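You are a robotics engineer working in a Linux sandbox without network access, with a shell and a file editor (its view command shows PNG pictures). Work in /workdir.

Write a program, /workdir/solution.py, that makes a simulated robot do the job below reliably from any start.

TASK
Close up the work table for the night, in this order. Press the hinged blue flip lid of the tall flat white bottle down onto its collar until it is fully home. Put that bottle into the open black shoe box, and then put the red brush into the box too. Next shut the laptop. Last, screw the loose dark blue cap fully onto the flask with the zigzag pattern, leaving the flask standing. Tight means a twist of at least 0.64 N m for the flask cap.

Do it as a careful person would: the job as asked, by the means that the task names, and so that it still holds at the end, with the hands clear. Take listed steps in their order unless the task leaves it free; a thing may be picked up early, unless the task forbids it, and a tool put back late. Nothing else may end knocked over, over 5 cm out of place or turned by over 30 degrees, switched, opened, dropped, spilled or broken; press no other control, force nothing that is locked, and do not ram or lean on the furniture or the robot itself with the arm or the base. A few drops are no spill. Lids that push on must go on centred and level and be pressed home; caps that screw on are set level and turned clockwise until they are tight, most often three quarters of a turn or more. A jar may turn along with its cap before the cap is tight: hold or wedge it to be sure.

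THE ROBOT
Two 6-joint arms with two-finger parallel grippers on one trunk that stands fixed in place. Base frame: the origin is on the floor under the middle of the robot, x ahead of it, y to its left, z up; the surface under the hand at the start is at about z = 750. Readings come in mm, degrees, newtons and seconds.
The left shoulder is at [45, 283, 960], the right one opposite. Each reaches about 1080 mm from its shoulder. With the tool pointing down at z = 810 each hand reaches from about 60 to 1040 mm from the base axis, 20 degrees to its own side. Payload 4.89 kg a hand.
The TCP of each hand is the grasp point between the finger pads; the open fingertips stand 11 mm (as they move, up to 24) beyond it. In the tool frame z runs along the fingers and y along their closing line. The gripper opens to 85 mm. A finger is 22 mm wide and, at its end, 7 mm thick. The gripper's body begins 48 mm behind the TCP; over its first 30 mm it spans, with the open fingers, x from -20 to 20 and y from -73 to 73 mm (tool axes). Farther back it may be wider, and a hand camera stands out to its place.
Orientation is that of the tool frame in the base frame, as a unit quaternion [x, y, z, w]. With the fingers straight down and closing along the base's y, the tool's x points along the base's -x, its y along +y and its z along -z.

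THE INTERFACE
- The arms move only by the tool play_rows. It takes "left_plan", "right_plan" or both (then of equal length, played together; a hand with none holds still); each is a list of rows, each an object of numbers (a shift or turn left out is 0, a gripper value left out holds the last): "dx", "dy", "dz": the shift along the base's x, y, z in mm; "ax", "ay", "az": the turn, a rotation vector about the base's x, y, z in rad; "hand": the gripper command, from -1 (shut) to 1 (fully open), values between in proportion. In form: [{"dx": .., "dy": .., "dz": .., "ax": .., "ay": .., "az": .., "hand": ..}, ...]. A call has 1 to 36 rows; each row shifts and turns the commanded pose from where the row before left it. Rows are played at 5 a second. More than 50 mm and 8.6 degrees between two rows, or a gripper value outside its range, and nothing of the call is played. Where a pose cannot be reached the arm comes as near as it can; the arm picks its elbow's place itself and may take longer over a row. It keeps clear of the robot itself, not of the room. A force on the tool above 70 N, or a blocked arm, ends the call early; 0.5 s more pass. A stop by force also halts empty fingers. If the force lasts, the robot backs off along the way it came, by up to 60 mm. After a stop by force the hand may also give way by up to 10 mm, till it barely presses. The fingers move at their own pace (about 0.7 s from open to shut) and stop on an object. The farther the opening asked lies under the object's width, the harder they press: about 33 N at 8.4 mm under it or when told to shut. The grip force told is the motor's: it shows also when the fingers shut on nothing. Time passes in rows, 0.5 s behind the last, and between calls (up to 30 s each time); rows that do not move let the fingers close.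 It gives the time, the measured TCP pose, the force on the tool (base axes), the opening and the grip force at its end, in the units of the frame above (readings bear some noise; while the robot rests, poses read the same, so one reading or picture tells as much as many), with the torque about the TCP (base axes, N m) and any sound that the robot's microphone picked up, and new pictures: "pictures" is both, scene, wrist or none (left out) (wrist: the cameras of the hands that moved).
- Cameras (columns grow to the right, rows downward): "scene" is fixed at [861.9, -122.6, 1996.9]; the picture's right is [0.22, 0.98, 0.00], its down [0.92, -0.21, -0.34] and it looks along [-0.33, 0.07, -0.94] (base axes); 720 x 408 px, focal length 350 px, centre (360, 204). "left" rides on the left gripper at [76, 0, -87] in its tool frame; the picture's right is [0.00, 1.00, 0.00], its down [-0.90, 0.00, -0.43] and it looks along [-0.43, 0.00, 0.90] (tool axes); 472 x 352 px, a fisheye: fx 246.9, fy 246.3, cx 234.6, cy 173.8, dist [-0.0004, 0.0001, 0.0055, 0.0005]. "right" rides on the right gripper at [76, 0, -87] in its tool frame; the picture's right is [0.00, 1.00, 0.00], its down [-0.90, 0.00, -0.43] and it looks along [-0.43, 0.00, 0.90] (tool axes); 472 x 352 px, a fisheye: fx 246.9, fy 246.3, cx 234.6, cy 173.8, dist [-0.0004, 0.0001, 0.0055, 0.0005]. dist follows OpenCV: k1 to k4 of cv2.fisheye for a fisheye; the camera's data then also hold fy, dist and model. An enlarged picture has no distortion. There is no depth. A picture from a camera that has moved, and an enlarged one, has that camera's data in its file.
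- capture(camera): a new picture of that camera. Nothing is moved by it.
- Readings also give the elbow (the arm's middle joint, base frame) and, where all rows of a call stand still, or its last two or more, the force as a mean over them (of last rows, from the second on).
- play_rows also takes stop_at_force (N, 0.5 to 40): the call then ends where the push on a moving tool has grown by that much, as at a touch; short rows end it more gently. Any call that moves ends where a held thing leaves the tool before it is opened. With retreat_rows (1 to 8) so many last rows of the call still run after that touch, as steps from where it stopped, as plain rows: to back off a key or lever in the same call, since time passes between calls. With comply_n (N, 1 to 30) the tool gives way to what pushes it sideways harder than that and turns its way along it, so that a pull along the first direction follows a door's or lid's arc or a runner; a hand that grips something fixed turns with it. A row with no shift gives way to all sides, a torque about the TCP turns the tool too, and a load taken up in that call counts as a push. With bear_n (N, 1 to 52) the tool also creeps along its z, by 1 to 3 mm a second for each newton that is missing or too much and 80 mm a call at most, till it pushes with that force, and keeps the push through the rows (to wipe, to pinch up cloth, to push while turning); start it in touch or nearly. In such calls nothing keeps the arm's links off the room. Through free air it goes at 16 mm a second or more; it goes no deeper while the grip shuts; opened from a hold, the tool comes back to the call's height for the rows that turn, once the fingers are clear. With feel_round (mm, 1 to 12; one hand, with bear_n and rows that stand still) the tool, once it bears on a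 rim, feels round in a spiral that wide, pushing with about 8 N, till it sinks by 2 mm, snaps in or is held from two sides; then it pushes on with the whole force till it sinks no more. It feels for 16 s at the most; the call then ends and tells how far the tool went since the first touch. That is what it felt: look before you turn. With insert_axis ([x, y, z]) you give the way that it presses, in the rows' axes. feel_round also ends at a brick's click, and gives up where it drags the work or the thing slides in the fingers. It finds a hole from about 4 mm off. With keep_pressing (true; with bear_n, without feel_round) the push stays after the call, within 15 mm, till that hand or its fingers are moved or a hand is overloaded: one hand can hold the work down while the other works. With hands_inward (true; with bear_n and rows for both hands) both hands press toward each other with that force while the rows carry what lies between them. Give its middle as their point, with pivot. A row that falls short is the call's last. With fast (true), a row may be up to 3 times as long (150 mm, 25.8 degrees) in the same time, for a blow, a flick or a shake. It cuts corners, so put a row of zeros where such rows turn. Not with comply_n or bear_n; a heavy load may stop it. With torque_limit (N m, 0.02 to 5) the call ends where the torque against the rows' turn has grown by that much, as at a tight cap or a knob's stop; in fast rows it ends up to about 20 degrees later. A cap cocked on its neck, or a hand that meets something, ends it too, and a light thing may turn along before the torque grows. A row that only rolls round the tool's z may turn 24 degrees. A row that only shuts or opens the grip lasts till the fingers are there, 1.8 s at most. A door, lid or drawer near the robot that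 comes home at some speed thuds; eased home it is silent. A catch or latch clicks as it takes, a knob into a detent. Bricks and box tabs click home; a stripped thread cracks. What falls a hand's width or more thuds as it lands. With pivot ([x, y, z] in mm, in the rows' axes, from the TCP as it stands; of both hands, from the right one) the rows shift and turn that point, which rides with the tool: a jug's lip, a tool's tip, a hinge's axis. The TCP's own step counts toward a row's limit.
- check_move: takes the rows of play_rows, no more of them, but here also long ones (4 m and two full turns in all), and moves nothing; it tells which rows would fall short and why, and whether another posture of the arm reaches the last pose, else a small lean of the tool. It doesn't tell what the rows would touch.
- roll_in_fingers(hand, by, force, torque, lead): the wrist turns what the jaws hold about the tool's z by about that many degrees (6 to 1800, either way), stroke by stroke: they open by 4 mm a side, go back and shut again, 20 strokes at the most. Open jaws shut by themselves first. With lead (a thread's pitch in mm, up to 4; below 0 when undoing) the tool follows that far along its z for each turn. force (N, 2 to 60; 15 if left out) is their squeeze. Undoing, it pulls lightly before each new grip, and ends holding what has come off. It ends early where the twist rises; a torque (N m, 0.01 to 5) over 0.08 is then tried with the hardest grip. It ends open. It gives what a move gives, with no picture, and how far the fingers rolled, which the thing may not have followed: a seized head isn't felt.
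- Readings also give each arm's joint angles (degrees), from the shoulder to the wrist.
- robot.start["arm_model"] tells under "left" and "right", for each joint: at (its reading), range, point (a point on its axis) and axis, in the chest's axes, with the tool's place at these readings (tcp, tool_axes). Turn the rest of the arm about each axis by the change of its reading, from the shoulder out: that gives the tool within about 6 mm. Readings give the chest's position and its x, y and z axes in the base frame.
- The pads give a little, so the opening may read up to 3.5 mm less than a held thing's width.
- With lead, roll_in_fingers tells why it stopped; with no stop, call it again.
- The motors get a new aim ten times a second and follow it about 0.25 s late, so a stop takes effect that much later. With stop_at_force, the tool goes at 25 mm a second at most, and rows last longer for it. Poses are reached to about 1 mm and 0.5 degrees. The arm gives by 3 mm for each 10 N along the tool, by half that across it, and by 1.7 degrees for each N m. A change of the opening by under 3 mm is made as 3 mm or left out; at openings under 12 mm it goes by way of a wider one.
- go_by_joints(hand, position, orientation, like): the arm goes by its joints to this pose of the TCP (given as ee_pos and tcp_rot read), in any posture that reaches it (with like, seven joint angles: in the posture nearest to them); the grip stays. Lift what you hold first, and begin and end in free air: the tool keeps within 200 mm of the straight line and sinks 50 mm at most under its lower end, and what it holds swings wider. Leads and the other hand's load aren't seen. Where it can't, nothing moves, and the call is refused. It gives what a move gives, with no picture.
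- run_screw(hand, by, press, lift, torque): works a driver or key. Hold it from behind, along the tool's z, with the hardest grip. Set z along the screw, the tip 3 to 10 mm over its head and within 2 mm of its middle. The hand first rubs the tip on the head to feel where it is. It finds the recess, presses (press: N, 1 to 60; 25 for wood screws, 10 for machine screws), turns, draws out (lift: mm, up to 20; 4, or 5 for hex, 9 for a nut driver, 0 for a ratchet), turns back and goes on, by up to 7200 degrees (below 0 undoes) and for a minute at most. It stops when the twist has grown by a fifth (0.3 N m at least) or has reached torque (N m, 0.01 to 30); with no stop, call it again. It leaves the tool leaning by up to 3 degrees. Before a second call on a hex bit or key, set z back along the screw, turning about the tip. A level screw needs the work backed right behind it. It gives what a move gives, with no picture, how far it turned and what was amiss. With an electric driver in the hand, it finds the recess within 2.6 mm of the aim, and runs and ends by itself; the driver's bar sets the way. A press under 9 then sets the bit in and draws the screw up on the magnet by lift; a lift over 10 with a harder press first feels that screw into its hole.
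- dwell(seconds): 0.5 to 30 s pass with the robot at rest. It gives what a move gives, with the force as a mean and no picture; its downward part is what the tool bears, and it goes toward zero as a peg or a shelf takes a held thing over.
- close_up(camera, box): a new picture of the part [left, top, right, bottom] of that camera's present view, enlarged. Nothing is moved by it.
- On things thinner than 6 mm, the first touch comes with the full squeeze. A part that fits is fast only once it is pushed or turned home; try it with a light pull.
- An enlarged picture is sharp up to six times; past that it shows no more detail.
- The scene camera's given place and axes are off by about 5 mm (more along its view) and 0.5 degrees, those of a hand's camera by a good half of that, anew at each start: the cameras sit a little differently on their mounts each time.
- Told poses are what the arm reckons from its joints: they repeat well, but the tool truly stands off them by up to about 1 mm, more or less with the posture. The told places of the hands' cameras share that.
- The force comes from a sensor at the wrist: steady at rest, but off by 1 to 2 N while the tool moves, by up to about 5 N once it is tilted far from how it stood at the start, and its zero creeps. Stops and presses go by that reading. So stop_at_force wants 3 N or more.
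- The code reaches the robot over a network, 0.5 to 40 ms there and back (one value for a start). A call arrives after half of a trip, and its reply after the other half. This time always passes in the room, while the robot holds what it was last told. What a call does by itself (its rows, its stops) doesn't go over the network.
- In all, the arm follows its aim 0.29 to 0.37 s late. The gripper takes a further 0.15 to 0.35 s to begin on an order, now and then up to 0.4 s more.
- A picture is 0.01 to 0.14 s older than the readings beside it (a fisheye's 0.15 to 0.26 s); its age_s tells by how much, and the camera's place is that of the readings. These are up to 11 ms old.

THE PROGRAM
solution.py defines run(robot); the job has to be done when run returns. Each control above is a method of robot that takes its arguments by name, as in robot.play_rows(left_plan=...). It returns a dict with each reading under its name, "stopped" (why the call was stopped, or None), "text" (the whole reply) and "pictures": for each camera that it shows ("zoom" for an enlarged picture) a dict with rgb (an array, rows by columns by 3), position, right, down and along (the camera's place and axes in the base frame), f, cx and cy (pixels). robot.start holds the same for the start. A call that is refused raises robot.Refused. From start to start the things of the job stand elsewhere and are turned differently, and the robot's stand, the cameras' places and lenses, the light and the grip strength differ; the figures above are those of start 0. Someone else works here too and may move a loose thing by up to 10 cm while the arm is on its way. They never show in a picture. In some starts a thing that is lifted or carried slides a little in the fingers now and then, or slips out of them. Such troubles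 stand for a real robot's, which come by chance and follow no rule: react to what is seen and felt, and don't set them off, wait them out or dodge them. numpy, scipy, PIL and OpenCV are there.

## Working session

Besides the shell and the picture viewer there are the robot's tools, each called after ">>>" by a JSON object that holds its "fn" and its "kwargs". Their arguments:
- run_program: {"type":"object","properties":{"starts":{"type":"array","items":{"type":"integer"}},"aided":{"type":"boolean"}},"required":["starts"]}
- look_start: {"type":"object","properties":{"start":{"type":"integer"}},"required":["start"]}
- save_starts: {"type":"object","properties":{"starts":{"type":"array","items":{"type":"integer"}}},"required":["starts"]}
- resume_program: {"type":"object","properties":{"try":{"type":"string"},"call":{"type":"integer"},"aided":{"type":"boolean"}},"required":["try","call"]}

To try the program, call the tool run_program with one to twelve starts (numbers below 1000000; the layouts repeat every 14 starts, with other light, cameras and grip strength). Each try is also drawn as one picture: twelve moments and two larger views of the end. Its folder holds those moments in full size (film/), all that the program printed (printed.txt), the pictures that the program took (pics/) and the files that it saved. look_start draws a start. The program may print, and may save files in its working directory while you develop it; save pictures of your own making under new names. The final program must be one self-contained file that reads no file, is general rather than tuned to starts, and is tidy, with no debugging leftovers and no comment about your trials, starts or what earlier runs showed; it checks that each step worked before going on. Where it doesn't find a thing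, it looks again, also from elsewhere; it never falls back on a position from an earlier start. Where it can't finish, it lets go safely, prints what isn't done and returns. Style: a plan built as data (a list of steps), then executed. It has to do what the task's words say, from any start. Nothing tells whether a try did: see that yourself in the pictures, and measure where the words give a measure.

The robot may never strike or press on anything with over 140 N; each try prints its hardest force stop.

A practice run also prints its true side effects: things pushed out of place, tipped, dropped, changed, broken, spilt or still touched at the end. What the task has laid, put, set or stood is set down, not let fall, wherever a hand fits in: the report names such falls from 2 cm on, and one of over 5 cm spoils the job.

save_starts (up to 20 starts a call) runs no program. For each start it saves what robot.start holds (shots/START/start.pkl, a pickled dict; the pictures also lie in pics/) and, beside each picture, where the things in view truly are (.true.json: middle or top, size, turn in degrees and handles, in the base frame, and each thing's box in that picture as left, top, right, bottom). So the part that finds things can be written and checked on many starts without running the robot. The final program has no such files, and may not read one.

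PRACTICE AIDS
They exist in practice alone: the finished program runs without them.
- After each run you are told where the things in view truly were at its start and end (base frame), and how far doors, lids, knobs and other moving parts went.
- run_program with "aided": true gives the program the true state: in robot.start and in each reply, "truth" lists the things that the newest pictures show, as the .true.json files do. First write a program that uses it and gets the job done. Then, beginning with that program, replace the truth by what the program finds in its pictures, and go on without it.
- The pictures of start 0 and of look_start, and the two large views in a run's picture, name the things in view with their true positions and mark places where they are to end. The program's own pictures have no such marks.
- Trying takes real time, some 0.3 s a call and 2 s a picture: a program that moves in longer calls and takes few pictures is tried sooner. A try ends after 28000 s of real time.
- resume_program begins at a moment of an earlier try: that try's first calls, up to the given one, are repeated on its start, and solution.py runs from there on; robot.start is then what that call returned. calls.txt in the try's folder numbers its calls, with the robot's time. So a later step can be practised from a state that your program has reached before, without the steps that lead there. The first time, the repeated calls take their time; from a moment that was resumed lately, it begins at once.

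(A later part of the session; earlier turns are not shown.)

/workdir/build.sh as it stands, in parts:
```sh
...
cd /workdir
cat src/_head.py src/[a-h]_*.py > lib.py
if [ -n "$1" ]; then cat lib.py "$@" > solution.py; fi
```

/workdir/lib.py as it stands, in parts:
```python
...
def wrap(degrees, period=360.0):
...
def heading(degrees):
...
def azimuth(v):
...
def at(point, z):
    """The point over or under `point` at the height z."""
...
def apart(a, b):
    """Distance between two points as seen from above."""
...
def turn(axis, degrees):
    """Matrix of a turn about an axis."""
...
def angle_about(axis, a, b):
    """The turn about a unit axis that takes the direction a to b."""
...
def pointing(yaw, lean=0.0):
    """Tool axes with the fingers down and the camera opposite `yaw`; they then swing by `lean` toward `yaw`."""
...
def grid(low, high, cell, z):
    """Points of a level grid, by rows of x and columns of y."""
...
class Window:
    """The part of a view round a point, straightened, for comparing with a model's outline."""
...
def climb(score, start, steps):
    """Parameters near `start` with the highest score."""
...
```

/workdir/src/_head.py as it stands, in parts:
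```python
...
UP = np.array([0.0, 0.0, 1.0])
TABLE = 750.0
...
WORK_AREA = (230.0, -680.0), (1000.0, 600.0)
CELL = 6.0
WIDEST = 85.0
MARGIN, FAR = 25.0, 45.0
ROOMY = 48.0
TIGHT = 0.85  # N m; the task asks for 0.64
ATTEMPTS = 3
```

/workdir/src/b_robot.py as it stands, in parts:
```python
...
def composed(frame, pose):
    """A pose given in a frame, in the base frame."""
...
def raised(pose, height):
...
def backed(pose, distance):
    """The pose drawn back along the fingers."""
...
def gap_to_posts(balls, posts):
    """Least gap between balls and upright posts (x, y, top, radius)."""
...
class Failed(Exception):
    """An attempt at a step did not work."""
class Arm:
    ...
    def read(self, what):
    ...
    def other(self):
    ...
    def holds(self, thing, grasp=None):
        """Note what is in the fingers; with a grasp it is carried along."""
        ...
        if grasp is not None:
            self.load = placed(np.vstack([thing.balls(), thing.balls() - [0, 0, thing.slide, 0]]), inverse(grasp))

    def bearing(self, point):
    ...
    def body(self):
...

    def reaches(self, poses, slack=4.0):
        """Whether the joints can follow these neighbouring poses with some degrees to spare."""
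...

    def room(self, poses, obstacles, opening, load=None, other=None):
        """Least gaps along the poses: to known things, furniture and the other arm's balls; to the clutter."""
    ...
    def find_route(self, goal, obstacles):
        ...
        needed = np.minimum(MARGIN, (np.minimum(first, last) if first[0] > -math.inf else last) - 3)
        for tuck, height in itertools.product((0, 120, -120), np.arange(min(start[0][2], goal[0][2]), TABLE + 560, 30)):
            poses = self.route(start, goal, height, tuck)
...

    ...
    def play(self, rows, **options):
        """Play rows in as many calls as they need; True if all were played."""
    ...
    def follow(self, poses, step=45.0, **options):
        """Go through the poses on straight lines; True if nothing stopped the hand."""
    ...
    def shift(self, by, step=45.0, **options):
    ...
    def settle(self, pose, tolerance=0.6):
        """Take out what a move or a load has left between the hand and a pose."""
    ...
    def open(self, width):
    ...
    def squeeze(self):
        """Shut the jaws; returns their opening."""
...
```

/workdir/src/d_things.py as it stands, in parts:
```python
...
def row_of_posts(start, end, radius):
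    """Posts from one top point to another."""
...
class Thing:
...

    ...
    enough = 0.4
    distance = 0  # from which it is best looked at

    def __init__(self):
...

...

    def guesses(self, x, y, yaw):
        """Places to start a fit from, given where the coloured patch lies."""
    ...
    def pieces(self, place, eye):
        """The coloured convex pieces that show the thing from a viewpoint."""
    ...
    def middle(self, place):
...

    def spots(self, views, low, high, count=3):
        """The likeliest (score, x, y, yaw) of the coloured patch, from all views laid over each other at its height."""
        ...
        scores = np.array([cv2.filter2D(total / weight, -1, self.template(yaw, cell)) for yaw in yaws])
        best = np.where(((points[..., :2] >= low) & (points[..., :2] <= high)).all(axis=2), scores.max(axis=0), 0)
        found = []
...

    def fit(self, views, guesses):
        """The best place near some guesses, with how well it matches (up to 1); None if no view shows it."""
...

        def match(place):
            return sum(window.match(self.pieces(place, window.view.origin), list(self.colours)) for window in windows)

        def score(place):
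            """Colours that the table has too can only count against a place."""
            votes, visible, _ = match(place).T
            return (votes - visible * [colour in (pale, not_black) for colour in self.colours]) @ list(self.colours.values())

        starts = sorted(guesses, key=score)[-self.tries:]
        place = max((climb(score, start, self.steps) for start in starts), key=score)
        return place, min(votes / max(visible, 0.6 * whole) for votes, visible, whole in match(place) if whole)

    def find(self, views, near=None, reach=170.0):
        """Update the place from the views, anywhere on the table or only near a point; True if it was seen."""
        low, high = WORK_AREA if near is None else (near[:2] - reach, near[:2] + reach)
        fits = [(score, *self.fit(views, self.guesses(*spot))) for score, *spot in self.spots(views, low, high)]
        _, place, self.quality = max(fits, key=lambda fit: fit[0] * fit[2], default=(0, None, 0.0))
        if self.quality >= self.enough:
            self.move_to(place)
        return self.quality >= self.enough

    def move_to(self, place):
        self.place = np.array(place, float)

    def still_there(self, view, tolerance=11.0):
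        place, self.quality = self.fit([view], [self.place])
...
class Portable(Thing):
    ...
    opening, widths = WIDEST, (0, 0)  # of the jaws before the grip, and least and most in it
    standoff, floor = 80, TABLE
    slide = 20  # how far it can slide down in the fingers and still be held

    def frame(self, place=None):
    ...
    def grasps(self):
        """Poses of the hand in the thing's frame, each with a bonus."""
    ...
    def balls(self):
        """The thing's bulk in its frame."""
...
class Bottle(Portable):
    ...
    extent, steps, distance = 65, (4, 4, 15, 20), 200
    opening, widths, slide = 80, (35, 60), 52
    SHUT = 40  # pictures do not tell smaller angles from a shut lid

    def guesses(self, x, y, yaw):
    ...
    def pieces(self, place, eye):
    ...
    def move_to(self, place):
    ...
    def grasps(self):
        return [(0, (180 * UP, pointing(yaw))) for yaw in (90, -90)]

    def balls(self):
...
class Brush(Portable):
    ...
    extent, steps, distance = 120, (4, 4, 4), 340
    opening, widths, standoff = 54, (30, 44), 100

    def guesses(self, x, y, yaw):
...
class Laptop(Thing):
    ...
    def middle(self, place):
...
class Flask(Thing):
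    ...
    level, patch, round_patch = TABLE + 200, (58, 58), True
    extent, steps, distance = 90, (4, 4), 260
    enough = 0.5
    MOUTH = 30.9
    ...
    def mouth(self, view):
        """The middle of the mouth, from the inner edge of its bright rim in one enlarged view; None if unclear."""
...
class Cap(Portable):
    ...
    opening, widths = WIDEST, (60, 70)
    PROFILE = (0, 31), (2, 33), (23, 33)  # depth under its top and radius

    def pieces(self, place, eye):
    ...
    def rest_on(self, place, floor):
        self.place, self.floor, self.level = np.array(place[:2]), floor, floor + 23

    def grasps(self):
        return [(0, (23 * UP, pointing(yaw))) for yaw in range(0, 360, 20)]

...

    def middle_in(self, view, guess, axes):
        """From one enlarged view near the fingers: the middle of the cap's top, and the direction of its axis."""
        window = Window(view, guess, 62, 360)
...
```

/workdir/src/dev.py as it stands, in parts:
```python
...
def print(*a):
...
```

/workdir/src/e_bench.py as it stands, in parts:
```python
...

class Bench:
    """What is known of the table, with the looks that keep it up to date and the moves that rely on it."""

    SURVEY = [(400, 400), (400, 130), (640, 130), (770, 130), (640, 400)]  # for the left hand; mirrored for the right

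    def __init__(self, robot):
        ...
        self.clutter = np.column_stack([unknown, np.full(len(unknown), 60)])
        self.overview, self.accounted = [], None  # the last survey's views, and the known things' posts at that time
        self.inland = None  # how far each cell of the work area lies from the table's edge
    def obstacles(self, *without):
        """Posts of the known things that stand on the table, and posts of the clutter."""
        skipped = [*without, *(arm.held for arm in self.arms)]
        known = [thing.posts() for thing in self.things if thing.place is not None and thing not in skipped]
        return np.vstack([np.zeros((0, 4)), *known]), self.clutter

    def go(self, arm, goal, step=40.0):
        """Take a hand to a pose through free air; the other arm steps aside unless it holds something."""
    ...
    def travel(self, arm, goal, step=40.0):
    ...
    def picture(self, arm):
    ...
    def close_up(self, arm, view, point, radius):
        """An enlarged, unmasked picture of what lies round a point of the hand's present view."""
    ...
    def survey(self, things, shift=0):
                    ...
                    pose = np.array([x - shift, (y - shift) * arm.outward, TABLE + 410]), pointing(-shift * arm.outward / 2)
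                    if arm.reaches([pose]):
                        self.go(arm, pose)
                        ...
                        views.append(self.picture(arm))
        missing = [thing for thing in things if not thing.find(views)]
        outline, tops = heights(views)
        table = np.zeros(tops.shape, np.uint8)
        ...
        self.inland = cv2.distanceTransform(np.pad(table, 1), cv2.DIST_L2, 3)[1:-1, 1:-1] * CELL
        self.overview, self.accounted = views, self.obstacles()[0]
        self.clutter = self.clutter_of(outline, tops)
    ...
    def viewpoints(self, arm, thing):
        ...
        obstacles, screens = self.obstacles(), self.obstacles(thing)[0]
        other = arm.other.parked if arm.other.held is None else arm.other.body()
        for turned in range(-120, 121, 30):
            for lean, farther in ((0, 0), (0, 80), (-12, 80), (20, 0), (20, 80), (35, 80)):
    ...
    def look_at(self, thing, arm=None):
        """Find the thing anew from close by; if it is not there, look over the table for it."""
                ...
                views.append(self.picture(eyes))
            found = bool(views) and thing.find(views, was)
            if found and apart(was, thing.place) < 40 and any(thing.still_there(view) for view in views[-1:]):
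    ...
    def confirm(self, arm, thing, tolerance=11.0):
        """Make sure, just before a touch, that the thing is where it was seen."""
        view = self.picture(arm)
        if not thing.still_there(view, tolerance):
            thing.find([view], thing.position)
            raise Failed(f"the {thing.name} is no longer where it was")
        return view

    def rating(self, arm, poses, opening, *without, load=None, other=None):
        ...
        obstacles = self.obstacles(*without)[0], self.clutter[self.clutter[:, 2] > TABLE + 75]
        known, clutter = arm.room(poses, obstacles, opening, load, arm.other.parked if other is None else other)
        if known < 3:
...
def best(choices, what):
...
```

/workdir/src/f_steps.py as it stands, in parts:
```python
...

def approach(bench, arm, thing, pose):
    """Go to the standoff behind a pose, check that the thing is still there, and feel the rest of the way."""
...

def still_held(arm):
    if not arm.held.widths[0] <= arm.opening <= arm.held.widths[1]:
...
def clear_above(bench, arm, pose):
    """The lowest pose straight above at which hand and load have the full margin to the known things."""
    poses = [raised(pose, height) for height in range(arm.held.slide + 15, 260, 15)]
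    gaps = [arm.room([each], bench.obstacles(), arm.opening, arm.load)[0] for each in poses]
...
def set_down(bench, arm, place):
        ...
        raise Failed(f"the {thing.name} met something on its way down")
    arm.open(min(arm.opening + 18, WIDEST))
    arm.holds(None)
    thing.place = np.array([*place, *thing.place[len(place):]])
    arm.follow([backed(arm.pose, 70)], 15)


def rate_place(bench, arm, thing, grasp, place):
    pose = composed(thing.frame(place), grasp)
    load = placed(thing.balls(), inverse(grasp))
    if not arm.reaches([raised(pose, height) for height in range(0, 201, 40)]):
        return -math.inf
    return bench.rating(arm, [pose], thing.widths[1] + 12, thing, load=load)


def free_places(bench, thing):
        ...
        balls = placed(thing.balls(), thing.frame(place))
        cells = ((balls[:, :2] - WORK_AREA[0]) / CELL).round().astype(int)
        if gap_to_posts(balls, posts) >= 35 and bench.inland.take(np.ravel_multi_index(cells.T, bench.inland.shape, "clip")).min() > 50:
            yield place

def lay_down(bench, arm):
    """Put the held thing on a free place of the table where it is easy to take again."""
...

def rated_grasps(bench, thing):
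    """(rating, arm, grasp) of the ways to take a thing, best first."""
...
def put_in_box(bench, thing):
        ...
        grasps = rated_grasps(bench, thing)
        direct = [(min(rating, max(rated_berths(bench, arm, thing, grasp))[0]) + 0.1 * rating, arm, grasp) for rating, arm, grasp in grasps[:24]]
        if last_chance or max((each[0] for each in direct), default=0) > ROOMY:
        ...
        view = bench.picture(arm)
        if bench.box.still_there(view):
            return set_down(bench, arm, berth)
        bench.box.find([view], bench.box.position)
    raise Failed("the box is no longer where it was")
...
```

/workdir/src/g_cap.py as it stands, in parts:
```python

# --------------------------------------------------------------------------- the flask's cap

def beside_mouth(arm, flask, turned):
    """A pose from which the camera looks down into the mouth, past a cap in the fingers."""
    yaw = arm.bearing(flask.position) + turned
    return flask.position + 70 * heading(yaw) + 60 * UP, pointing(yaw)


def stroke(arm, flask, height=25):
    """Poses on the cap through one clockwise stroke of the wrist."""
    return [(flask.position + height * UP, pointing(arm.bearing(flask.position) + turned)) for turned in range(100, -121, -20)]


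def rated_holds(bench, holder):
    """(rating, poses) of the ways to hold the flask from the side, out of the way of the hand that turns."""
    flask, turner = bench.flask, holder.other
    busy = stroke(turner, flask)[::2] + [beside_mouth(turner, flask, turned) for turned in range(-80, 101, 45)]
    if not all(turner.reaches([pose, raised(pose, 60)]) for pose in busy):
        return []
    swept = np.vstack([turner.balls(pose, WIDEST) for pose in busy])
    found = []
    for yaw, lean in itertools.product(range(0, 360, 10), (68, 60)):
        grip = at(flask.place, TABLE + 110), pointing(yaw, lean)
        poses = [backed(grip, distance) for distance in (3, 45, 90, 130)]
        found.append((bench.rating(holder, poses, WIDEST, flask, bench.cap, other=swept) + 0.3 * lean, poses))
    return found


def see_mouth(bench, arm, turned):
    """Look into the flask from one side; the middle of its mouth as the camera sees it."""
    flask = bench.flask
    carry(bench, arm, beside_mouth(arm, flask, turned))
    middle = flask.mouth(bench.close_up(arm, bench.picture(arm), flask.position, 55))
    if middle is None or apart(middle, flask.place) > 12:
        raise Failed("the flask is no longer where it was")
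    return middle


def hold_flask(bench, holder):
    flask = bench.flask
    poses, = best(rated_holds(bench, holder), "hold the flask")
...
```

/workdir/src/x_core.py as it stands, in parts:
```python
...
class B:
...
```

```bash
cd /workdir && python3 - <<'E'
import re
def sub(path, old, new):
    s=open(path).read()
    assert s.count(old)==1, (path, old[:60], s.count(old))
    open(path,'w').write(s.replace(old,new))

# ---- robot
p='src/b_robot.py'
sub(p,'thing.balls() - [0, 0, thing.slide, 0]','thing.balls() - [0, 0, thing.slide / 2, 0]')
sub(p,'''    def reaches(self, poses''','''    def resting(self):
        """The arm's balls while the other arm works."""
        return self.parked if self.held is None else self.body()

    def reaches(self, poses''')
sub(p,'itertools.product((0, 120, -120), np.arange(min(start[0][2], goal[0][2]), TABLE + 560, 30))','itertools.product((0, 120, 200, -120), np.arange(min(start[0][2], goal[0][2]), TABLE + 560, 25))')

# ---- things
p='src/d_things.py'
sub(p,'''    def spots(self, views, low, high, count=3):''','''    def spots(self, views, low, high, allowed, count=3):''')
sub(p,'''        best = np.where(((points[..., :2] >= low) & (points[..., :2] <= high)).all(axis=2), scores.max(axis=0), 0)''',
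'''        best = np.where(((points[..., :2] >= low) & (points[..., :2] <= high)).all(axis=2) & allowed(points), scores.max(axis=0), 0)''')
sub(p,'''        def match(place):
            return sum(window.match(self.pieces(place, window.view.origin), list(self.colours)) for window in windows)

        def score(place):
            """Colours that the table has too can only count against a place."""
            votes, visible, _ = match(place).T
            return (votes - visible * [colour in (pale, not_black) for colour in self.colours]) @ list(self.colours.values())

        starts = sorted(guesses, key=score)[-self.tries:]
        place = max((climb(score, start, self.steps) for start in starts), key=score)
        return place, min(votes / max(visible, 0.6 * whole) for votes, visible, whole in match(place) if whole)

    def find(self, views, near=None, reach=170.0):
        """Update the place from the views, anywhere on the table or only near a point; True if it was seen."""
        low, high = WORK_AREA if near is None else (near[:2] - reach, near[:2] + reach)
        fits = [(score, *self.fit(views, self.guesses(*spot))) for score, *spot in self.spots(views, low, high)]''',
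'''        def score(place):
            """Colours that the table has too can only count against a place."""
            votes, visible, _ = sum(self.match(window, place) for window in windows).T
            return (votes - visible * [colour in (pale, not_black) for colour in self.colours]) @ list(self.colours.values())

        def quality(totals):
            return min((votes / max(visible, 0.6 * whole) for votes, visible, whole in totals if whole), default=0.0)

        starts = sorted(guesses, key=score)[-self.tries:]
        place = max((climb(score, start, self.steps) for start in starts), key=score)
        matches = sorted((self.match(window, place) for window in windows), key=quality)
        return place, quality(sum(matches[(len(matches) - 1) // 2:]))  # other things may hide it in some of the views

    def match(self, window, place):
        return window.match(self.pieces(place, window.view.origin), list(self.colours))

    def find(self, views, allowed, near=None, reach=170.0):
        """Update the place from the views, anywhere that is allowed or only near a point; True if it was seen."""
        low, high = WORK_AREA if near is None else (near[:2] - reach, near[:2] + reach)
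        fits = [(score, *self.fit(views, self.guesses(*spot))) for score, *spot in self.spots(views, low, high, allowed)]''')
sub(p,'''    def still_there(self, view, tolerance=11.0):''','''    def shown_by(self, view):
        """Whether the view would show most of the thing, past the robot's own parts."""
        _, visible, whole = self.match(Window(view, self.middle(self.place), self.extent), self.place)[0]
        return visible > 0.6 * whole

    def still_there(self, view, tolerance=11.0):''')
sub(p,'''    standoff, floor = 80, TABLE
''','''    floor, backs_out = TABLE, False  # whether it is lifted along the fingers rather than straight up
''')
sub(p,'''    distance = 0  # from which it is best looked at
''','''    distance, standoff = 0, 85  # from where it is best looked at, and from where the hand feels its way to it
''')
sub(p,'''    opening, widths, slide = 80, (35, 60), 52
''','''    opening, widths, standoff, slide = WIDEST, (30, 60), 115, 56
''')
sub(p,'''        return [(0, (180 * UP, pointing(yaw))) for yaw in (90, -90)]
''','''        """Across the flat faces: best slantwise on the body, where a slide does no harm, else from above."""
        found = [(-30, (180 * UP, pointing(yaw))) for yaw in (90, -90)]
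        for yaw, lean in itertools.product((90, -90), (45, 58, -45, -58)):
            found.append((-0.15 * abs(lean) + 7 - 3 * (lean > 0), (130 * UP - math.copysign(6, lean) * heading(yaw), pointing(yaw, lean))))
        return found
''')
sub(p,'''    opening, widths, standoff = 54, (30, 44), 100
''','''    opening, widths, standoff, backs_out = 54, (30, 44), 100, True
''')
sub(p,'''    extent, steps, distance = 90, (4, 4), 260
    enough = 0.5''','''    extent, steps, distance, standoff = 90, (4, 4), 260, 130
    enough = 0.5
    opening, widths = WIDEST, (68, 78)''')
s=open(p).read()
s=s[:s.index('\n    def middle_in')]
s=s.replace('    PROFILE = (0, 31), (2, 33), (23, 33)  # depth under its top and radius\n','    turned = 0.0  # degrees by which it has been screwed on\n')
s=s.replace('''        self.place, self.floor, self.level = np.array(place[:2]), floor, floor + 23
''','''        self.place, self.floor, self.level, self.turned = np.array(place[:2]), floor, floor + 23, 0.0
''')
s=s.replace('(23 * UP, pointing(yaw))) for yaw in range(0, 360, 20)','(21.5 * UP, pointing(yaw))) for yaw in range(0, 360, 30)')
open(p,'w').write(s)

# ---- bench
p='src/e_bench.py'
sub(p,'''class Bench:''','''def rack_posts(edge):
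    """The drying rack by the table's right edge: where its leg may stand, and the towel that overhangs the table."""
    rows = (470, 700, edge - 25), (700, 1100, edge + 90)
    return np.vstack([row_of_posts((first, y, TABLE + 900), (last, y, TABLE + 900), 25) for first, last, y in rows])


class Bench:''')
sub(p,'(770, 130), (640, 400)]','(770, 130), (610, 350)]')
sub(p,'''        self.overview, self.accounted''','''        self.rack = rack_posts(-600)
        self.overview, self.accounted''')
sub(p,'''        """Posts of the known things that stand on the table, and posts of the clutter."""''','''        """Posts of the known things that stand on and by the table, and posts of the clutter."""''')
sub(p,'np.vstack([np.zeros((0, 4)), *known])','np.vstack([self.rack, *known])')
sub(p,'''    def go(self''','''    def on_table(self, points, inset=20):
        cells = np.moveaxis((points[..., :2] - WORK_AREA[0]) / CELL, -1, 0)
        return ndimage.map_coordinates(self.inland, cells, order=0) > inset

    def go(self''')
sub(p,'''                    if arm.reaches([pose]):''','''                    if arm.room([pose], self.obstacles(), WIDEST, other=arm.other.resting()).min() > MARGIN:''')
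sub(p,'''        missing = [thing for thing in things if not thing.find(views)]
        outline''','''        outline''')
sub(p,'''        self.overview, self.accounted = views''','''        self.rack = rack_posts(grid(*WORK_AREA, CELL, TABLE)[table > 0][:, 1].min())
        missing = [thing for thing in things if not thing.find(views, self.on_table)]
        self.overview, self.accounted = views''')
sub(p,'''        other = arm.other.parked if arm.other.held is None else arm.other.body()
''','''        other = arm.other.resting()
''')
sub(p,'thing.find(views, was)','thing.find(views, self.on_table, was)')
sub(p,'''        if not thing.still_there(view, tolerance):
            thing.find([view], thing.position)
            raise Failed(f"the {thing.name} is no longer where it was")
        return view''','''        if thing.shown_by(view) and not thing.still_there(view, tolerance):
            thing.find([view], self.on_table, thing.position)
            raise Failed(f"the {thing.name} is no longer where it was")''')
sub(p,'arm.other.parked if other is None else other)','arm.other.resting() if other is None else other)')

# ---- steps
p='src/f_steps.py'
s=open(p).read()
a=s.index('def approach'); b=s.index('def still_held')
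s=s[:a]+'''def grip(bench, arm, thing, pose, eyes=None):
    """From the standoff feel the way to a pose, looking at each stage whether the thing is still there, and shut the jaws on it."""
    start = arm.pose
    try:
        for distance in np.linspace(thing.standoff, 0, math.ceil(thing.standoff / 34) + 1)[1:]:
            bench.confirm(eyes or arm, thing)
            if not arm.follow([backed(pose, distance)], 10, stop_at_force=4):
                raise Failed(f"the fingers met something on their way to the {thing.name}")
        bench.confirm(eyes or arm, thing)
        if not thing.widths[0] <= arm.squeeze() <= thing.widths[1]:
            raise Failed(f"the jaws shut to {arm.opening:.0f} mm, not on the {thing.name}")
    except Failed:
        arm.open(thing.opening)
        arm.follow([start], 15)
        raise


def lift(bench, arm, thing, grasp):
    """Lift the gripped thing clear."""
    pose = composed(thing.frame(), grasp)
    arm.holds(thing, grasp)
    way = [backed(pose, 10), backed(pose, thing.standoff)] if thing.backs_out and pose[1][2, 2] > -0.99 else [raised(pose, 10)]
    if arm.follow(way[:1], 5):
        arm.follow([*way[1:], clear_above(bench, arm, way[-1])], 20)
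    still_held(arm)


def pick(bench, arm, thing, grasp):
    """Take the thing with a grasp given in its frame."""
    pose = composed(thing.frame(), grasp)
    arm.open(thing.opening)
    bench.go(arm, backed(pose, thing.standoff))
    grip(bench, arm, thing, pose)
    lift(bench, arm, thing, grasp)


'''+s[b:]
s=s.replace('range(arm.held.slide + 15, 260, 15)','range(arm.held.slide // 2 + 15, 260, 15)')
s=s.replace('''    arm.open(min(arm.opening + 18, WIDEST))
    arm.holds(None)
    thing.place = np.array([*place, *thing.place[len(place):]])
    arm.follow([backed(arm.pose, 70)], 15)''','''    arm.open(min(arm.opening + 18, WIDEST))
    arm.holds(None)
    thing.place = np.array([*place, *thing.place[len(place):]])
    arm.follow([backed(arm.pose, thing.standoff)], 15)''')
s=s.replace('''def rate_place(bench, arm, thing, grasp, place):''','''def rate_place(bench, arm, thing, grasp, place, other=None):''')
s=s.replace('''    if not arm.reaches([raised(pose, height) for height in range(0, 201, 40)]):
        return -math.inf
    return bench.rating(arm, [pose], thing.widths[1] + 12, thing, load=load)''','''    if not arm.reaches([raised(pose, height) for height in range(0, 201, 40)]):
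        return -math.inf
    opening = min(thing.widths[1] + 12, WIDEST)
    drawn_back = bench.rating(arm, [backed(pose, thing.standoff)], opening, thing, other=other)
    return min(bench.rating(arm, [pose], opening, thing, load=load, other=other), drawn_back)''')
s=s.replace('''        cells = ((balls[:, :2] - WORK_AREA[0]) / CELL).round().astype(int)
        if gap_to_posts(balls, posts) >= 35 and bench.inland.take(np.ravel_multi_index(cells.T, bench.inland.shape, "clip")).min() > 50:''',
'''        if gap_to_posts(balls, posts) >= 35 and bench.on_table(balls, 50).all():''')
a=s.index('def lay_down'); b=s.index('def rated_grasps')
s=s[:a]+'''def rate_again(bench, arm, thing, place, other=None):
    """How easily a hand could take the thing from a place."""
    upright = [grasp for _, grasp in thing.grasps() if grasp[1][2, 2] < -0.99]
    return max(rate_place(bench, arm, thing, grasp, place, other) for grasp in upright[::max(len(upright) // 4, 1)])


def lay_down(bench, arm, taker=None, other=None):
    """Put the held thing on a free place of the table where it is easy to take again."""
    thing, choices = arm.held, []
    for place in [tuple(thing.place[:3]), *itertools.islice(free_places(bench, thing), 0, 600, 4)]:
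        again = rate_again(bench, taker or arm, thing, place, other)
        choices.append((rate_place(bench, arm, thing, arm.grasp, place) + max(again, 0) - 0.03 * apart(place, thing.place), place))
    place, = best(choices, f"lay the {thing.name} down")
    carry(bench, arm, clear_above(bench, arm, composed(thing.frame(place), arm.grasp)))
    set_down(bench, arm, place)


'''+s[b:]
s=s.replace('''        direct = [(min(rating, max(rated_berths(bench, arm, thing, grasp))[0]) + 0.1 * rating, arm, grasp) for rating, arm, grasp in grasps[:24]]''',
'''        direct = [(min(rating, max(rated_berths(bench, arm, thing, grasp))[0]) + 0.1 * rating, arm, grasp) for rating, arm, grasp in grasps[:24]]''')
s=s.replace('''        if bench.box.still_there(view):
            return set_down(bench, arm, berth)
        bench.box.find([view], bench.box.position)''','''        if not bench.box.shown_by(view) or bench.box.still_there(view):
            return set_down(bench, arm, berth)
        bench.box.find([view], bench.on_table, bench.box.position)''')
open(p,'w').write(s)

open('src/g_cap.py','w').write('''

# --------------------------------------------------------------------------- the flask's cap

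def beside_mouth(arm, flask, turned):
    """A pose from which the camera looks down into the mouth."""
    yaw = arm.bearing(flask.position) + turned
    return flask.position + 70 * heading(yaw) + 70 * UP, pointing(yaw)


def stroke(arm, flask, height=25):
    """Poses on the cap through one clockwise stroke of the wrist."""
    return [(flask.position + height * UP, pointing(arm.bearing(flask.position) + turned)) for turned in range(100, -121, -20)]


def rated_holds(bench, holder):
    """(rating, holder, pose) of the ways to hold the flask from the side, out of the way of the hand that turns."""
    flask, turner = bench.flask, holder.other
    busy = stroke(turner, flask)[::2] + [beside_mouth(turner, flask, turned) for turned in range(-80, 101, 45)]
    turning = min(bench.rating(turner, [pose, raised(pose, 60)], WIDEST, flask, bench.cap) for pose in busy)
    if turning == -math.inf:
        return []
    swept = np.vstack([turner.balls(pose, WIDEST) for pose in busy])
    over_cap = np.array([[*bench.cap.place, TABLE + 400, 90]])
    found = []
    for yaw, lean in itertools.product(range(0, 360, 10), (68, 60)):
        pose = backed((at(flask.place, TABLE + 110), pointing(yaw, lean)), 3)
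        poses = [backed(pose, distance) for distance in np.linspace(0, flask.standoff, 4)]
        rating = bench.rating(holder, poses, WIDEST, flask, other=swept) + 0.3 * lean + turning
        if rating > -math.inf:
            rating += 0.3 * max(gap_to_posts(holder.balls(pose, WIDEST), over_cap), 0)
        found.append((rating - 0.03 * apart(turner.model.base, bench.cap.place), holder, pose))
    return found


def hold_flask(bench, holder, pose):
    """Grip the flask while the other hand's camera watches it from above."""
    flask, turner = bench.flask, holder.other
    bench.go(turner, beside_mouth(turner, flask, -80))
    holder.open(WIDEST)
    bench.travel(holder, backed(pose, flask.standoff))
    grip(bench, holder, flask, pose, turner)
    holder.holds(flask)


def release_flask(holder):
    holder.open(WIDEST)
    holder.follow([backed(holder.pose, holder.held.standoff)], 15)
    holder.holds(None)


def measure_mouth(bench, arm):
    """Look into the flask from two opposite sides; its true middle lies between the two sightings."""
    flask, sightings = bench.flask, []
    for turned in (-80, 100):
        bench.go(arm, beside_mouth(arm, flask, turned))
        sightings.append(flask.mouth(bench.close_up(arm, bench.picture(arm), flask.position, 55)))
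        if sightings[-1] is None or apart(sightings[-1], flask.place) > 12:
            raise Failed("the flask's mouth cannot be seen clearly")
    flask.move_to(np.mean(sightings, axis=0)[:2])


def take_cap(bench, arm):
    """Grip the cap twice, a quarter turn apart, so that it lies centred between the fingers, and lift it."""
    cap, choices = bench.cap, []
    for (_, grasp), quarter in itertools.product(cap.grasps(), (90, -90)):
        poses = [composed(cap.frame(), (grasp[0], turn(UP, quarter * part) @ grasp[1])) for part in (1, 0.5, 0)]
        wrist = abs(wrap(azimuth(-poses[-1][1][:, 0]) - arm.bearing(cap.position) - 100))
        choices.append((bench.rating(arm, [backed(poses[0], cap.standoff), *poses], WIDEST, cap) - 0.03 * wrist, poses, grasp))
    poses, grasp = best(choices, "take the cap")
    bench.go(arm, backed(poses[0], cap.standoff))
    grip(bench, arm, cap, poses[0])
    arm.open(WIDEST)
    arm.follow(poses[1:])
    arm.squeeze()
    lift(bench, arm, cap, grasp)


def set_cap_on(bench, arm):
    """Lower the held cap onto the mouth."""
    flask = bench.flask
    carry(bench, arm, stroke(arm, flask, 62)[0])
    arm.follow(stroke(arm, flask, 48)[:1], 7)
    still_held(arm)
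    arm.settle(stroke(arm, flask, 48)[0], 0.3)
    touched = not arm.follow(stroke(arm, flask, 12)[:1], 2, stop_at_force=5)
    still_held(arm)
    print("   touched", touched, (arm.pose[0] - flask.position).round(1), arm.read("force"))
    if not touched:
        raise Failed("the cap did not come down on the flask")
    arm.holds(None)
    bench.cap.rest_on(flask.place, flask.level)


def wind(arm, cap, degrees, rows, **options):
    """Turn the gripped cap clockwise and count how far; True if nothing stopped the hand."""
    before = arm.pose[1][:, 0]
    free = arm.play([{"az": -math.radians(degrees / rows)}] * rows, **options)
    cap.turned += degrees / 2 + wrap(-angle_about(UP, before, arm.pose[1][:, 0]) - degrees / 2)
    print("   wind", round(cap.turned), (arm.pose[0] - at(cap.place, cap.floor)).round(1), arm.read("force"), arm.read("moment"))
    return free


def regrip(bench, arm):
    """Open the jaws, swing the wrist back to the beginning of a stroke and grip the cap again."""
    poses = stroke(arm, bench.flask)
    arm.open(WIDEST)
    arm.follow(poses[int(np.argmax([np.trace(pose[1].T @ arm.pose[1]) for pose in poses]))::-1])
    zero = arm.twist()
    if not bench.cap.widths[0] <= arm.squeeze() <= bench.cap.widths[1]:
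        raise Failed(f"the jaws shut to {arm.opening:.0f} mm, not on the cap")
    return zero


def turn_cap(bench, arm):
    """Run the cap down stroke by stroke until it resists, then tighten it slowly; returns the twist that it bore at rest."""
    twist = 0.0
    for _ in range(4):
        free = wind(arm, bench.cap, 220, 36, bear_n=6, torque_limit=0.3)
        zero = regrip(bench, arm)
        for _ in range(0 if free else 4):
            wind(arm, bench.cap, 15, 30, torque_limit=max(TIGHT + 0.05 - twist, 0.05))
            twist = arm.twist() - zero
            if twist > TIGHT:
                break
        if twist > 0.4:
            break
    return twist


def take_cap_off(bench, arm):
    """Turn a badly seated cap back and lift it off, unless it holds fast."""
    cap = bench.cap
    arm.open(WIDEST)
    arm.follow(stroke(arm, bench.flask))
    arm.squeeze()
    wind(arm, cap, -220, 36)
    if arm.shift(40 * UP, 4, stop_at_force=8):
        cap.rest_on(cap.place, TABLE)
        arm.holds(cap, (21.5 * UP, arm.pose[1]))


def screw_cap_on(bench):
    """One hand holds the flask; the other sets the cap on and turns it tight."""
    flask, cap = bench.flask, bench.cap
    bench.look_at(cap)
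    on_flask = cap.floor > TABLE
    if on_flask:
        flask.move_to(cap.place)
    else:
        bench.look_at(flask)
    holder, pose = best([hold for arm in bench.arms for hold in rated_holds(bench, arm)], "hold the flask and turn the cap")
    arm, holding = holder.other, holder.balls(pose, WIDEST)
    if not on_flask and rate_again(bench, arm, cap, cap.place, holding) < ROOMY:
        mover, grasp = best(rated_grasps(bench, cap), "take the cap")
        pick(bench, mover, cap, grasp)
        lay_down(bench, mover, arm, holding)
    hold_flask(bench, holder, pose)
    if on_flask:
        bench.go(arm, stroke(arm, flask, 25 + cap.standoff)[0])
        grip(bench, arm, cap, stroke(arm, flask)[0])
    else:
        measure_mouth(bench, arm)
        take_cap(bench, arm)
        set_cap_on(bench, arm)
    try:
        twist = turn_cap(bench, arm)
        print(f"  the cap was turned by {cap.turned:.0f} degrees, up to a twist of {twist:.2f} N m")
        if twist < 0.4 or cap.turned < 200:
            take_cap_off(bench, arm)
            raise Failed("the cap did not run onto its thread")
    finally:
        if arm.held is None:
            arm.open(WIDEST)
            arm.shift(60 * UP, 15)
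    release_flask(holder)
    if twist < 0.72:
        raise Failed("the cap is not tight")


def cap_is_on(bench):
    bench.look_at(bench.cap)
    return bench.cap.floor > TABLE and apart(bench.cap.place, bench.flask.place) < 15
''')
sub('src/_head.py','ATTEMPTS = 3','ATTEMPTS = 6')
E
./build.sh src/dev.py; cat tmp/t12.py; cat tmp/t22.py | head -40; cat fake.py | head -50
```

```text
import sys,time; sys.path.insert(0,'/workdir')
from data import *
import lib as L, cv2
np.set_printoptions(precision=1,suppress=True,linewidth=200)
names=sys.argv[1].split(','); tags=sys.argv[2].split(',')
for i in ALL:
    vs,T=views(i,L,tags); tt=truths(T,L); line=f'{i} '
    for K in (L.Bottle,L.Box,L.Brush,L.Laptop,L.Flask,L.Cap):
        th=K()
        if th.name not in names: continue
        t=time.time(); ok=th.find(vs, None if 'survey' in tags else np.array(tt[th.name][:2])+20)
        if ok:
            e=th.place-tt[th.name]
            if len(e)>2: e[2]=L.wrap(e[2],180 if th.name=='box' else 360)
            line+=f'| {th.name} {e} q{th.quality:.2f} {time.time()-t:.1f}s '
        else: line+=f'| {th.name} NONE q{th.quality:.2f}'
    print(line,flush=True)
import sys,time; sys.path.insert(0,'/workdir')
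import logv, data, lib as L, numpy as np
np.set_printoptions(precision=1,suppress=True,linewidth=200)
def sets():
    vs=logv.views('015',L,range(0,33))
    yield 1, vs, vs[-1].T
    for i in data.ALL:
        vs,T=data.views(i,L,('survey',))
        yield i,[v for v in vs if not (v.pose[0][0]>790 and abs(v.pose[0][1])>300)],T
if __name__=='__main__':
  for i,vs,T in sets():
    tt=data.truths(T,L); line=f'{i} '
    for K in (L.Laptop,L.Flask):
        th=K(); t=time.time(); ok=th.find(vs)
        if ok:
            e=th.place-tt[th.name]
            if len(e)>2: e[2]=L.wrap(e[2],180 if th.name=='box' else 360)
            line+=f'| {th.name} {e} q{th.quality:.2f} {time.time()-t:.1f}s '
        else: line+=f'| {th.name} NONE q{th.quality:.2f}'
    print(line,flush=True)
"""kinematic stand-in for the robot (dev only)"""
import numpy as np, copy
from scipy.spatial.transform import Rotation
class Fake:
    class Refused(Exception): pass
    def __init__(s, start, K):
        s.start=start; s.st=dict(start); s.K={n:K(start['arm_model'][n],np.array(start['chest position'])) for n in ('left','right')}; s.rows=0; s.log=[]
    def play_rows(s, left_plan=None, right_plan=None, **k):
        for n,pl in (('left',left_plan),('right',right_plan)):
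            if not pl: continue
            assert len(pl)<=36
            p=np.array(s.st[n+'_ee_pos'],float); R=Rotation.from_quat(s.st[n+'_tcp_rot'])
            for r in pl:
                d=np.array([r.get(a,0) for a in ('dx','dy','dz')]); w=np.array([r.get(a,0) for a in ('ax','ay','az')])
                assert np.linalg.norm(d)<=50 and np.degrees(np.linalg.norm(w))<=8.6,(d,w)
                p=p+d; R=Rotation.from_rotvec(w)*R; s.rows+=1
                if 'hand' in r: s.st[n+'_grip_width']=(r['hand']+1)*42.5
            q=s.K[n].solve(p,R.as_matrix()); j=np.zeros(7); j[s.K[n].real]=q
            s.st.update({n+'_ee_pos':p.tolist(),n+'_tcp_rot':R.as_quat().tolist(),n+'_joint angles':j.tolist()})
        s.st['stopped']=None
        return dict(s.st)
    def dwell(s,seconds): return dict(s.st)
    def capture(s,camera): return dict(s.st)Traceback (most recent call last):
  File "<stdin>", line 106, in <module>
  File "<stdin>", line 4, in sub
AssertionError: ('src/e_bench.py', '        self.overview, self.accounted', 2)
```

```bash
cd /workdir && cat > ed.py <<'E'
"""dev: tolerant edits; reports misses instead of aborting"""
def sub(path, old, new):
    path='/workdir/src/'+path if not path.startswith('/') else path
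    s=open(path).read()
    if s.count(old)!=1:
        print('MISS',s.count(old),path,repr(old[:70])); return
    open(path,'w').write(s.replace(old,new))
def span(path, first, last, new):
    """replace from the text `first` up to (not including) `last`; last=None: to the end"""
    path='/workdir/src/'+path
    s=open(path).read()
    if first not in s or (last and last not in s[s.index(first):]):
        print('MISS span',path,first,last); return
    a=s.index(first); b=s.index(last,a) if last else len(s)
    open(path,'w').write(s[:a]+new+s[b:])
E
python3 - <<'E'
from ed import *
p='e_bench.py'
sub(p,'''        self.overview, self.accounted = [], None''','''        self.rack = rack_posts(-600)
        self.overview, self.accounted = [], None''')
sub(p,'''        """Posts of the known things that stand on the table, and posts of the clutter."""''','''        """Posts of the known things that stand on and by the table, and posts of the clutter."""''')
sub(p,'np.vstack([np.zeros((0, 4)), *known])','np.vstack([self.rack, *known])')
sub(p,'''    def go(self''','''    def on_table(self, points, inset=20):
        cells = np.moveaxis((points[..., :2] - WORK_AREA[0]) / CELL, -1, 0)
        return ndimage.map_coordinates(self.inland, cells, order=0) > inset

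    def go(self''')
sub(p,'''                    if arm.reaches([pose]):''','''                    if arm.room([pose], self.obstacles(), WIDEST, other=arm.other.resting()).min() > MARGIN:''')
sub(p,'''        missing = [thing for thing in things if not thing.find(views)]
        outline''','''        outline''')
sub(p,'''        self.overview, self.accounted = views''','''        self.rack = rack_posts(grid(*WORK_AREA, CELL, TABLE)[table > 0][:, 1].min())
        missing = [thing for thing in things if not thing.find(views, self.on_table)]
        self.overview, self.accounted = views''')
sub(p,'''        other = arm.other.parked if arm.other.held is None else arm.other.body()
''','''        other = arm.other.resting()
''')
sub(p,'thing.find(views, was)','thing.find(views, self.on_table, was)')
sub(p,'''        if not thing.still_there(view, tolerance):
            thing.find([view], thing.position)
            raise Failed(f"the {thing.name} is no longer where it was")
        return view''','''        if thing.shown_by(view) and not thing.still_there(view, tolerance):
            thing.find([view], self.on_table, thing.position)
            raise Failed(f"the {thing.name} is no longer where it was")''')
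sub(p,'arm.other.parked if other is None else other)','arm.other.resting() if other is None else other)')

p='f_steps.py'
span(p,'def approach','def still_held','''def grip(bench, arm, thing, pose, eyes=None):
    """From the standoff feel the way to a pose, looking at each stage whether the thing is still there, and shut the jaws on it."""
    start = arm.pose
    try:
        for distance in np.linspace(thing.standoff, 0, math.ceil(thing.standoff / 34) + 1)[1:]:
            bench.confirm(eyes or arm, thing)
            if not arm.follow([backed(pose, distance)], 10, stop_at_force=4):
                raise Failed(f"the fingers met something on their way to the {thing.name}")
        bench.confirm(eyes or arm, thing)
        if not thing.widths[0] <= arm.squeeze() <= thing.widths[1]:
            raise Failed(f"the jaws shut to {arm.opening:.0f} mm, not on the {thing.name}")
    except Failed:
        arm.open(thing.opening)
        arm.follow([start], 15)
        raise


def lift(bench, arm, thing, grasp):
    """Lift the gripped thing clear."""
    pose = composed(thing.frame(), grasp)
    arm.holds(thing, grasp)
    way = [backed(pose, 10), backed(pose, thing.standoff)] if thing.backs_out and pose[1][2, 2] > -0.99 else [raised(pose, 10)]
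    if arm.follow(way[:1], 5):
        arm.follow([*way[1:], clear_above(bench, arm, way[-1])], 20)
    still_held(arm)


def pick(bench, arm, thing, grasp):
    """Take the thing with a grasp given in its frame."""
    pose = composed(thing.frame(), grasp)
    arm.open(thing.opening)
    bench.go(arm, backed(pose, thing.standoff))
    grip(bench, arm, thing, pose)
    lift(bench, arm, thing, grasp)


''')
sub(p,'range(arm.held.slide + 15, 260, 15)','range(arm.held.slide // 2 + 15, 260, 15)')
sub(p,'arm.follow([backed(arm.pose, 70)], 15)','arm.follow([backed(arm.pose, thing.standoff)], 15)')
sub(p,'''def rate_place(bench, arm, thing, grasp, place):''','''def rate_place(bench, arm, thing, grasp, place, other=None):''')
sub(p,'''    return bench.rating(arm, [pose], thing.widths[1] + 12, thing, load=load)''','''    opening = min(thing.widths[1] + 12, WIDEST)
    drawn_back = bench.rating(arm, [backed(pose, thing.standoff)], opening, thing, other=other)
    return min(bench.rating(arm, [pose], opening, thing, load=load, other=other), drawn_back)''')
sub(p,'''        cells = ((balls[:, :2] - WORK_AREA[0]) / CELL).round().astype(int)
        if gap_to_posts(balls, posts) >= 35 and bench.inland.take(np.ravel_multi_index(cells.T, bench.inland.shape, "clip")).min() > 50:''',
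'''        if gap_to_posts(balls, posts) >= 35 and bench.on_table(balls, 50).all():''')
span(p,'def lay_down','def rated_grasps','''def rate_again(bench, arm, thing, place, other=None):
    """How easily a hand could take the thing from a place."""
    upright = [grasp for _, grasp in thing.grasps() if grasp[1][2, 2] < -0.99]
    return max(rate_place(bench, arm, thing, grasp, place, other) for grasp in upright[::max(len(upright) // 4, 1)])


def lay_down(bench, arm, taker=None, other=None):
    """Put the held thing on a free place of the table where it is easy to take again."""
    thing, choices = arm.held, []
    for place in [tuple(thing.place[:3]), *itertools.islice(free_places(bench, thing), 0, 600, 4)]:
        again = rate_again(bench, taker or arm, thing, place, other)
        choices.append((rate_place(bench, arm, thing, arm.grasp, place) + max(again, 0) - 0.03 * apart(place, thing.place), place))
    place, = best(choices, f"lay the {thing.name} down")
    carry(bench, arm, clear_above(bench, arm, composed(thing.frame(place), arm.grasp)))
    set_down(bench, arm, place)


''')
sub(p,'''        if bench.box.still_there(view):
            return set_down(bench, arm, berth)
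        bench.box.find([view], bench.box.position)''','''        if not bench.box.shown_by(view) or bench.box.still_there(view):
            return set_down(bench, arm, berth)
        bench.box.find([view], bench.on_table, bench.box.position)''')

open('src/g_cap.py','w').write('''

# --------------------------------------------------------------------------- the flask's cap

def beside_mouth(arm, flask, turned):
    """A pose from which the camera looks down into the mouth."""
    yaw = arm.bearing(flask.position) + turned
    return flask.position + 70 * heading(yaw) + 70 * UP, pointing(yaw)


def stroke(arm, flask, height=25):
    """Poses on the cap through one clockwise stroke of the wrist."""
    return [(flask.position + height * UP, pointing(arm.bearing(flask.position) + turned)) for turned in range(100, -121, -20)]


def rated_holds(bench, holder):
    """(rating, holder, pose) of the ways to hold the flask from the side, out of the way of the hand that turns."""
    flask, turner = bench.flask, holder.other
    busy = stroke(turner, flask)[::2] + [beside_mouth(turner, flask, turned) for turned in range(-80, 101, 45)]
    turning = min(bench.rating(turner, [pose, raised(pose, 60)], WIDEST, flask, bench.cap) for pose in busy)
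    if turning == -math.inf:
        return []
    swept = np.vstack([turner.balls(pose, WIDEST) for pose in busy])
    over_cap = np.array([[*bench.cap.place, TABLE + 400, 90]])
    found = []
    for yaw, lean in itertools.product(range(0, 360, 10), (68, 60)):
        pose = backed((at(flask.place, TABLE + 110), pointing(yaw, lean)), 3)
        poses = [backed(pose, distance) for distance in np.linspace(0, flask.standoff, 4)]
        rating = bench.rating(holder, poses, WIDEST, flask, other=swept) + 0.3 * lean + turning
        if rating > -math.inf:
            rating += 0.3 * max(gap_to_posts(holder.balls(pose, WIDEST), over_cap), 0)
        found.append((rating - 0.03 * apart(turner.model.base, bench.cap.place), holder, pose))
    return found


def hold_flask(bench, holder, pose):
    """Grip the flask while the other hand's camera watches it from above."""
    flask, turner = bench.flask, holder.other
    bench.go(turner, beside_mouth(turner, flask, -80))
    holder.open(WIDEST)
    bench.travel(holder, backed(pose, flask.standoff))
    grip(bench, holder, flask, pose, turner)
    holder.holds(flask)


def release_flask(holder):
    holder.open(WIDEST)
    holder.follow([backed(holder.pose, holder.held.standoff)], 15)
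    holder.holds(None)


def measure_mouth(bench, arm):
    """Look into the flask from two opposite sides; its true middle lies between the two sightings."""
    flask, sightings = bench.flask, []
    for turned in (-80, 100):
        bench.go(arm, beside_mouth(arm, flask, turned))
        sightings.append(flask.mouth(bench.close_up(arm, bench.picture(arm), flask.position, 55)))
        if sightings[-1] is None or apart(sightings[-1], flask.place) > 12:
            raise Failed("the flask's mouth cannot be seen clearly")
    flask.move_to(np.mean(sightings, axis=0)[:2])


def take_cap(bench, arm):
    """Grip the cap twice, a quarter turn apart, so that it lies centred between the fingers, and lift it."""
    cap, choices = bench.cap, []
    for (_, grasp), quarter in itertools.product(cap.grasps(), (90, -90)):
        poses = [composed(cap.frame(), (grasp[0], turn(UP, quarter * part) @ grasp[1])) for part in (1, 0.5, 0)]
        wrist = abs(wrap(azimuth(-poses[-1][1][:, 0]) - arm.bearing(cap.position) - 100))
        choices.append((bench.rating(arm, [backed(poses[0], cap.standoff), *poses], WIDEST, cap) - 0.03 * wrist, poses, grasp))
    poses, grasp = best(choices, "take the cap")
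    bench.go(arm, backed(poses[0], cap.standoff))
    grip(bench, arm, cap, poses[0])
    arm.open(WIDEST)
    arm.follow(poses[1:])
    arm.squeeze()
    lift(bench, arm, cap, grasp)


def set_cap_on(bench, arm):
    """Lower the held cap onto the mouth."""
    flask = bench.flask
    carry(bench, arm, stroke(arm, flask, 62)[0])
    arm.follow(stroke(arm, flask, 48)[:1], 7)
    still_held(arm)
    arm.settle(stroke(arm, flask, 48)[0], 0.3)
    touched = not arm.follow(stroke(arm, flask, 12)[:1], 2, stop_at_force=5)
    still_held(arm)
    print("   touched", touched, (arm.pose[0] - flask.position).round(1), arm.read("force"))
    if not touched:
        raise Failed("the cap did not come down on the flask")
    arm.holds(None)
    bench.cap.rest_on(flask.place, flask.level)


def wind(arm, cap, degrees, rows, **options):
    """Turn the gripped cap clockwise and count how far; True if nothing stopped the hand."""
    before = arm.pose[1][:, 0]
    free = arm.play([{"az": -math.radians(degrees / rows)}] * rows, **options)
    cap.turned += degrees / 2 + wrap(-angle_about(UP, before, arm.pose[1][:, 0]) - degrees / 2)
    print("   wind", round(cap.turned), (arm.pose[0] - at(cap.place, cap.floor)).round(1), arm.read("force"), arm.read("moment"))
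    return free


def regrip(bench, arm):
    """Open the jaws, swing the wrist back to the beginning of a stroke and grip the cap again."""
    poses = stroke(arm, bench.flask)
    arm.open(WIDEST)
    arm.follow(poses[int(np.argmax([np.trace(pose[1].T @ arm.pose[1]) for pose in poses]))::-1])
    zero = arm.twist()
    if not bench.cap.widths[0] <= arm.squeeze() <= bench.cap.widths[1]:
        raise Failed(f"the jaws shut to {arm.opening:.0f} mm, not on the cap")
    return zero


def turn_cap(bench, arm):
    """Run the cap down stroke by stroke until it resists, then tighten it slowly; returns the twist that it bore at rest."""
    twist = 0.0
    for _ in range(4):
        free = wind(arm, bench.cap, 220, 36, bear_n=6, torque_limit=0.3)
        zero = regrip(bench, arm)
        for _ in range(0 if free else 4):
            wind(arm, bench.cap, 15, 30, torque_limit=max(TIGHT + 0.05 - twist, 0.05))
            twist = arm.twist() - zero
            if twist > TIGHT:
                break
        if twist > 0.4:
            break
    return twist


def take_cap_off(bench, arm):
    """Turn a badly seated cap back and lift it off, unless it holds fast."""
    cap = bench.cap
    arm.open(WIDEST)
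    arm.follow(stroke(arm, bench.flask))
    arm.squeeze()
    wind(arm, cap, -220, 36)
    if arm.shift(40 * UP, 4, stop_at_force=8):
        cap.rest_on(cap.place, TABLE)
        arm.holds(cap, (21.5 * UP, arm.pose[1]))


def screw_cap_on(bench):
    """One hand holds the flask; the other sets the cap on and turns it tight."""
    flask, cap = bench.flask, bench.cap
    bench.look_at(cap)
    on_flask = cap.floor > TABLE
    if on_flask:
        flask.move_to(cap.place)
    else:
        bench.look_at(flask)
    holder, pose = best([hold for arm in bench.arms for hold in rated_holds(bench, arm)], "hold the flask and turn the cap")
    arm, holding = holder.other, holder.balls(pose, WIDEST)
    if not on_flask and rate_again(bench, arm, cap, cap.place, holding) < ROOMY:
        mover, grasp = best(rated_grasps(bench, cap), "take the cap")
        pick(bench, mover, cap, grasp)
        lay_down(bench, mover, arm, holding)
    hold_flask(bench, holder, pose)
    if on_flask:
        bench.go(arm, stroke(arm, flask, 25 + cap.standoff)[0])
        grip(bench, arm, cap, stroke(arm, flask)[0])
    else:
        measure_mouth(bench, arm)
        take_cap(bench, arm)
        set_cap_on(bench, arm)
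    try:
        twist = turn_cap(bench, arm)
        print(f"  the cap was turned by {cap.turned:.0f} degrees, up to a twist of {twist:.2f} N m")
        if twist < 0.4 or cap.turned < 200:
            take_cap_off(bench, arm)
            raise Failed("the cap did not run onto its thread")
    finally:
        if arm.held is None:
            arm.open(WIDEST)
            arm.shift(60 * UP, 15)
    release_flask(holder)
    if twist < 0.72:
        raise Failed("the cap is not tight")


def cap_is_on(bench):
    bench.look_at(bench.cap)
    return bench.cap.floor > TABLE and apart(bench.cap.place, bench.flask.place) < 15
''')
sub('_head.py','ATTEMPTS = 3','ATTEMPTS = 6')
E
./build.sh src/dev.py; cat data.py
```

```text
import glob,pickle
def load(i):
    return pickle.load(open(glob.glob(f'/workdir/runs/01[34]_start{i}/data.pkl')[0],'rb'))
ALL=range(14,28)
import numpy as np, tr
def views(i, L, tags=None):
    out,T=load(i); st=tr.start(i%14)
    class R: start=st
    rig=L.Rig(R); vs=[]
    for tag,arm,pic,state in out:
        if tags and tag not in tags: continue
        rig.state.update(state)
        v=L.View(pic,np.zeros(3),np.vstack([a.body() for a in rig.arms])); v.tag=tag; v.arm=arm; v.raw=pic['rgb']
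        v.pose=[a for a in rig.arms if a.name==arm][0].pose
        vs.append(v)
    return vs,T
def truths(T,L):
    P=lambda n:np.array(T[n]['centre'],float)
    lid=T['laptop lid']; f=np.cross([0,0,1],lid['axis']); 
    return dict(bottle=[*P('cream cleaner')[:2],T['cream cleaner']['yaw']-90,110], box=[*P('shoe box')[:2],T['shoe box']['yaw']],
      brush=[*P('red sole brush')[:2],T['red sole brush']['yaw']+90], laptop=[*lid['pivot'][:2],L.azimuth(f),111],
      flask=P('zigzag-patterned flask')[:2],cap=P('flask cap')[:2])
```

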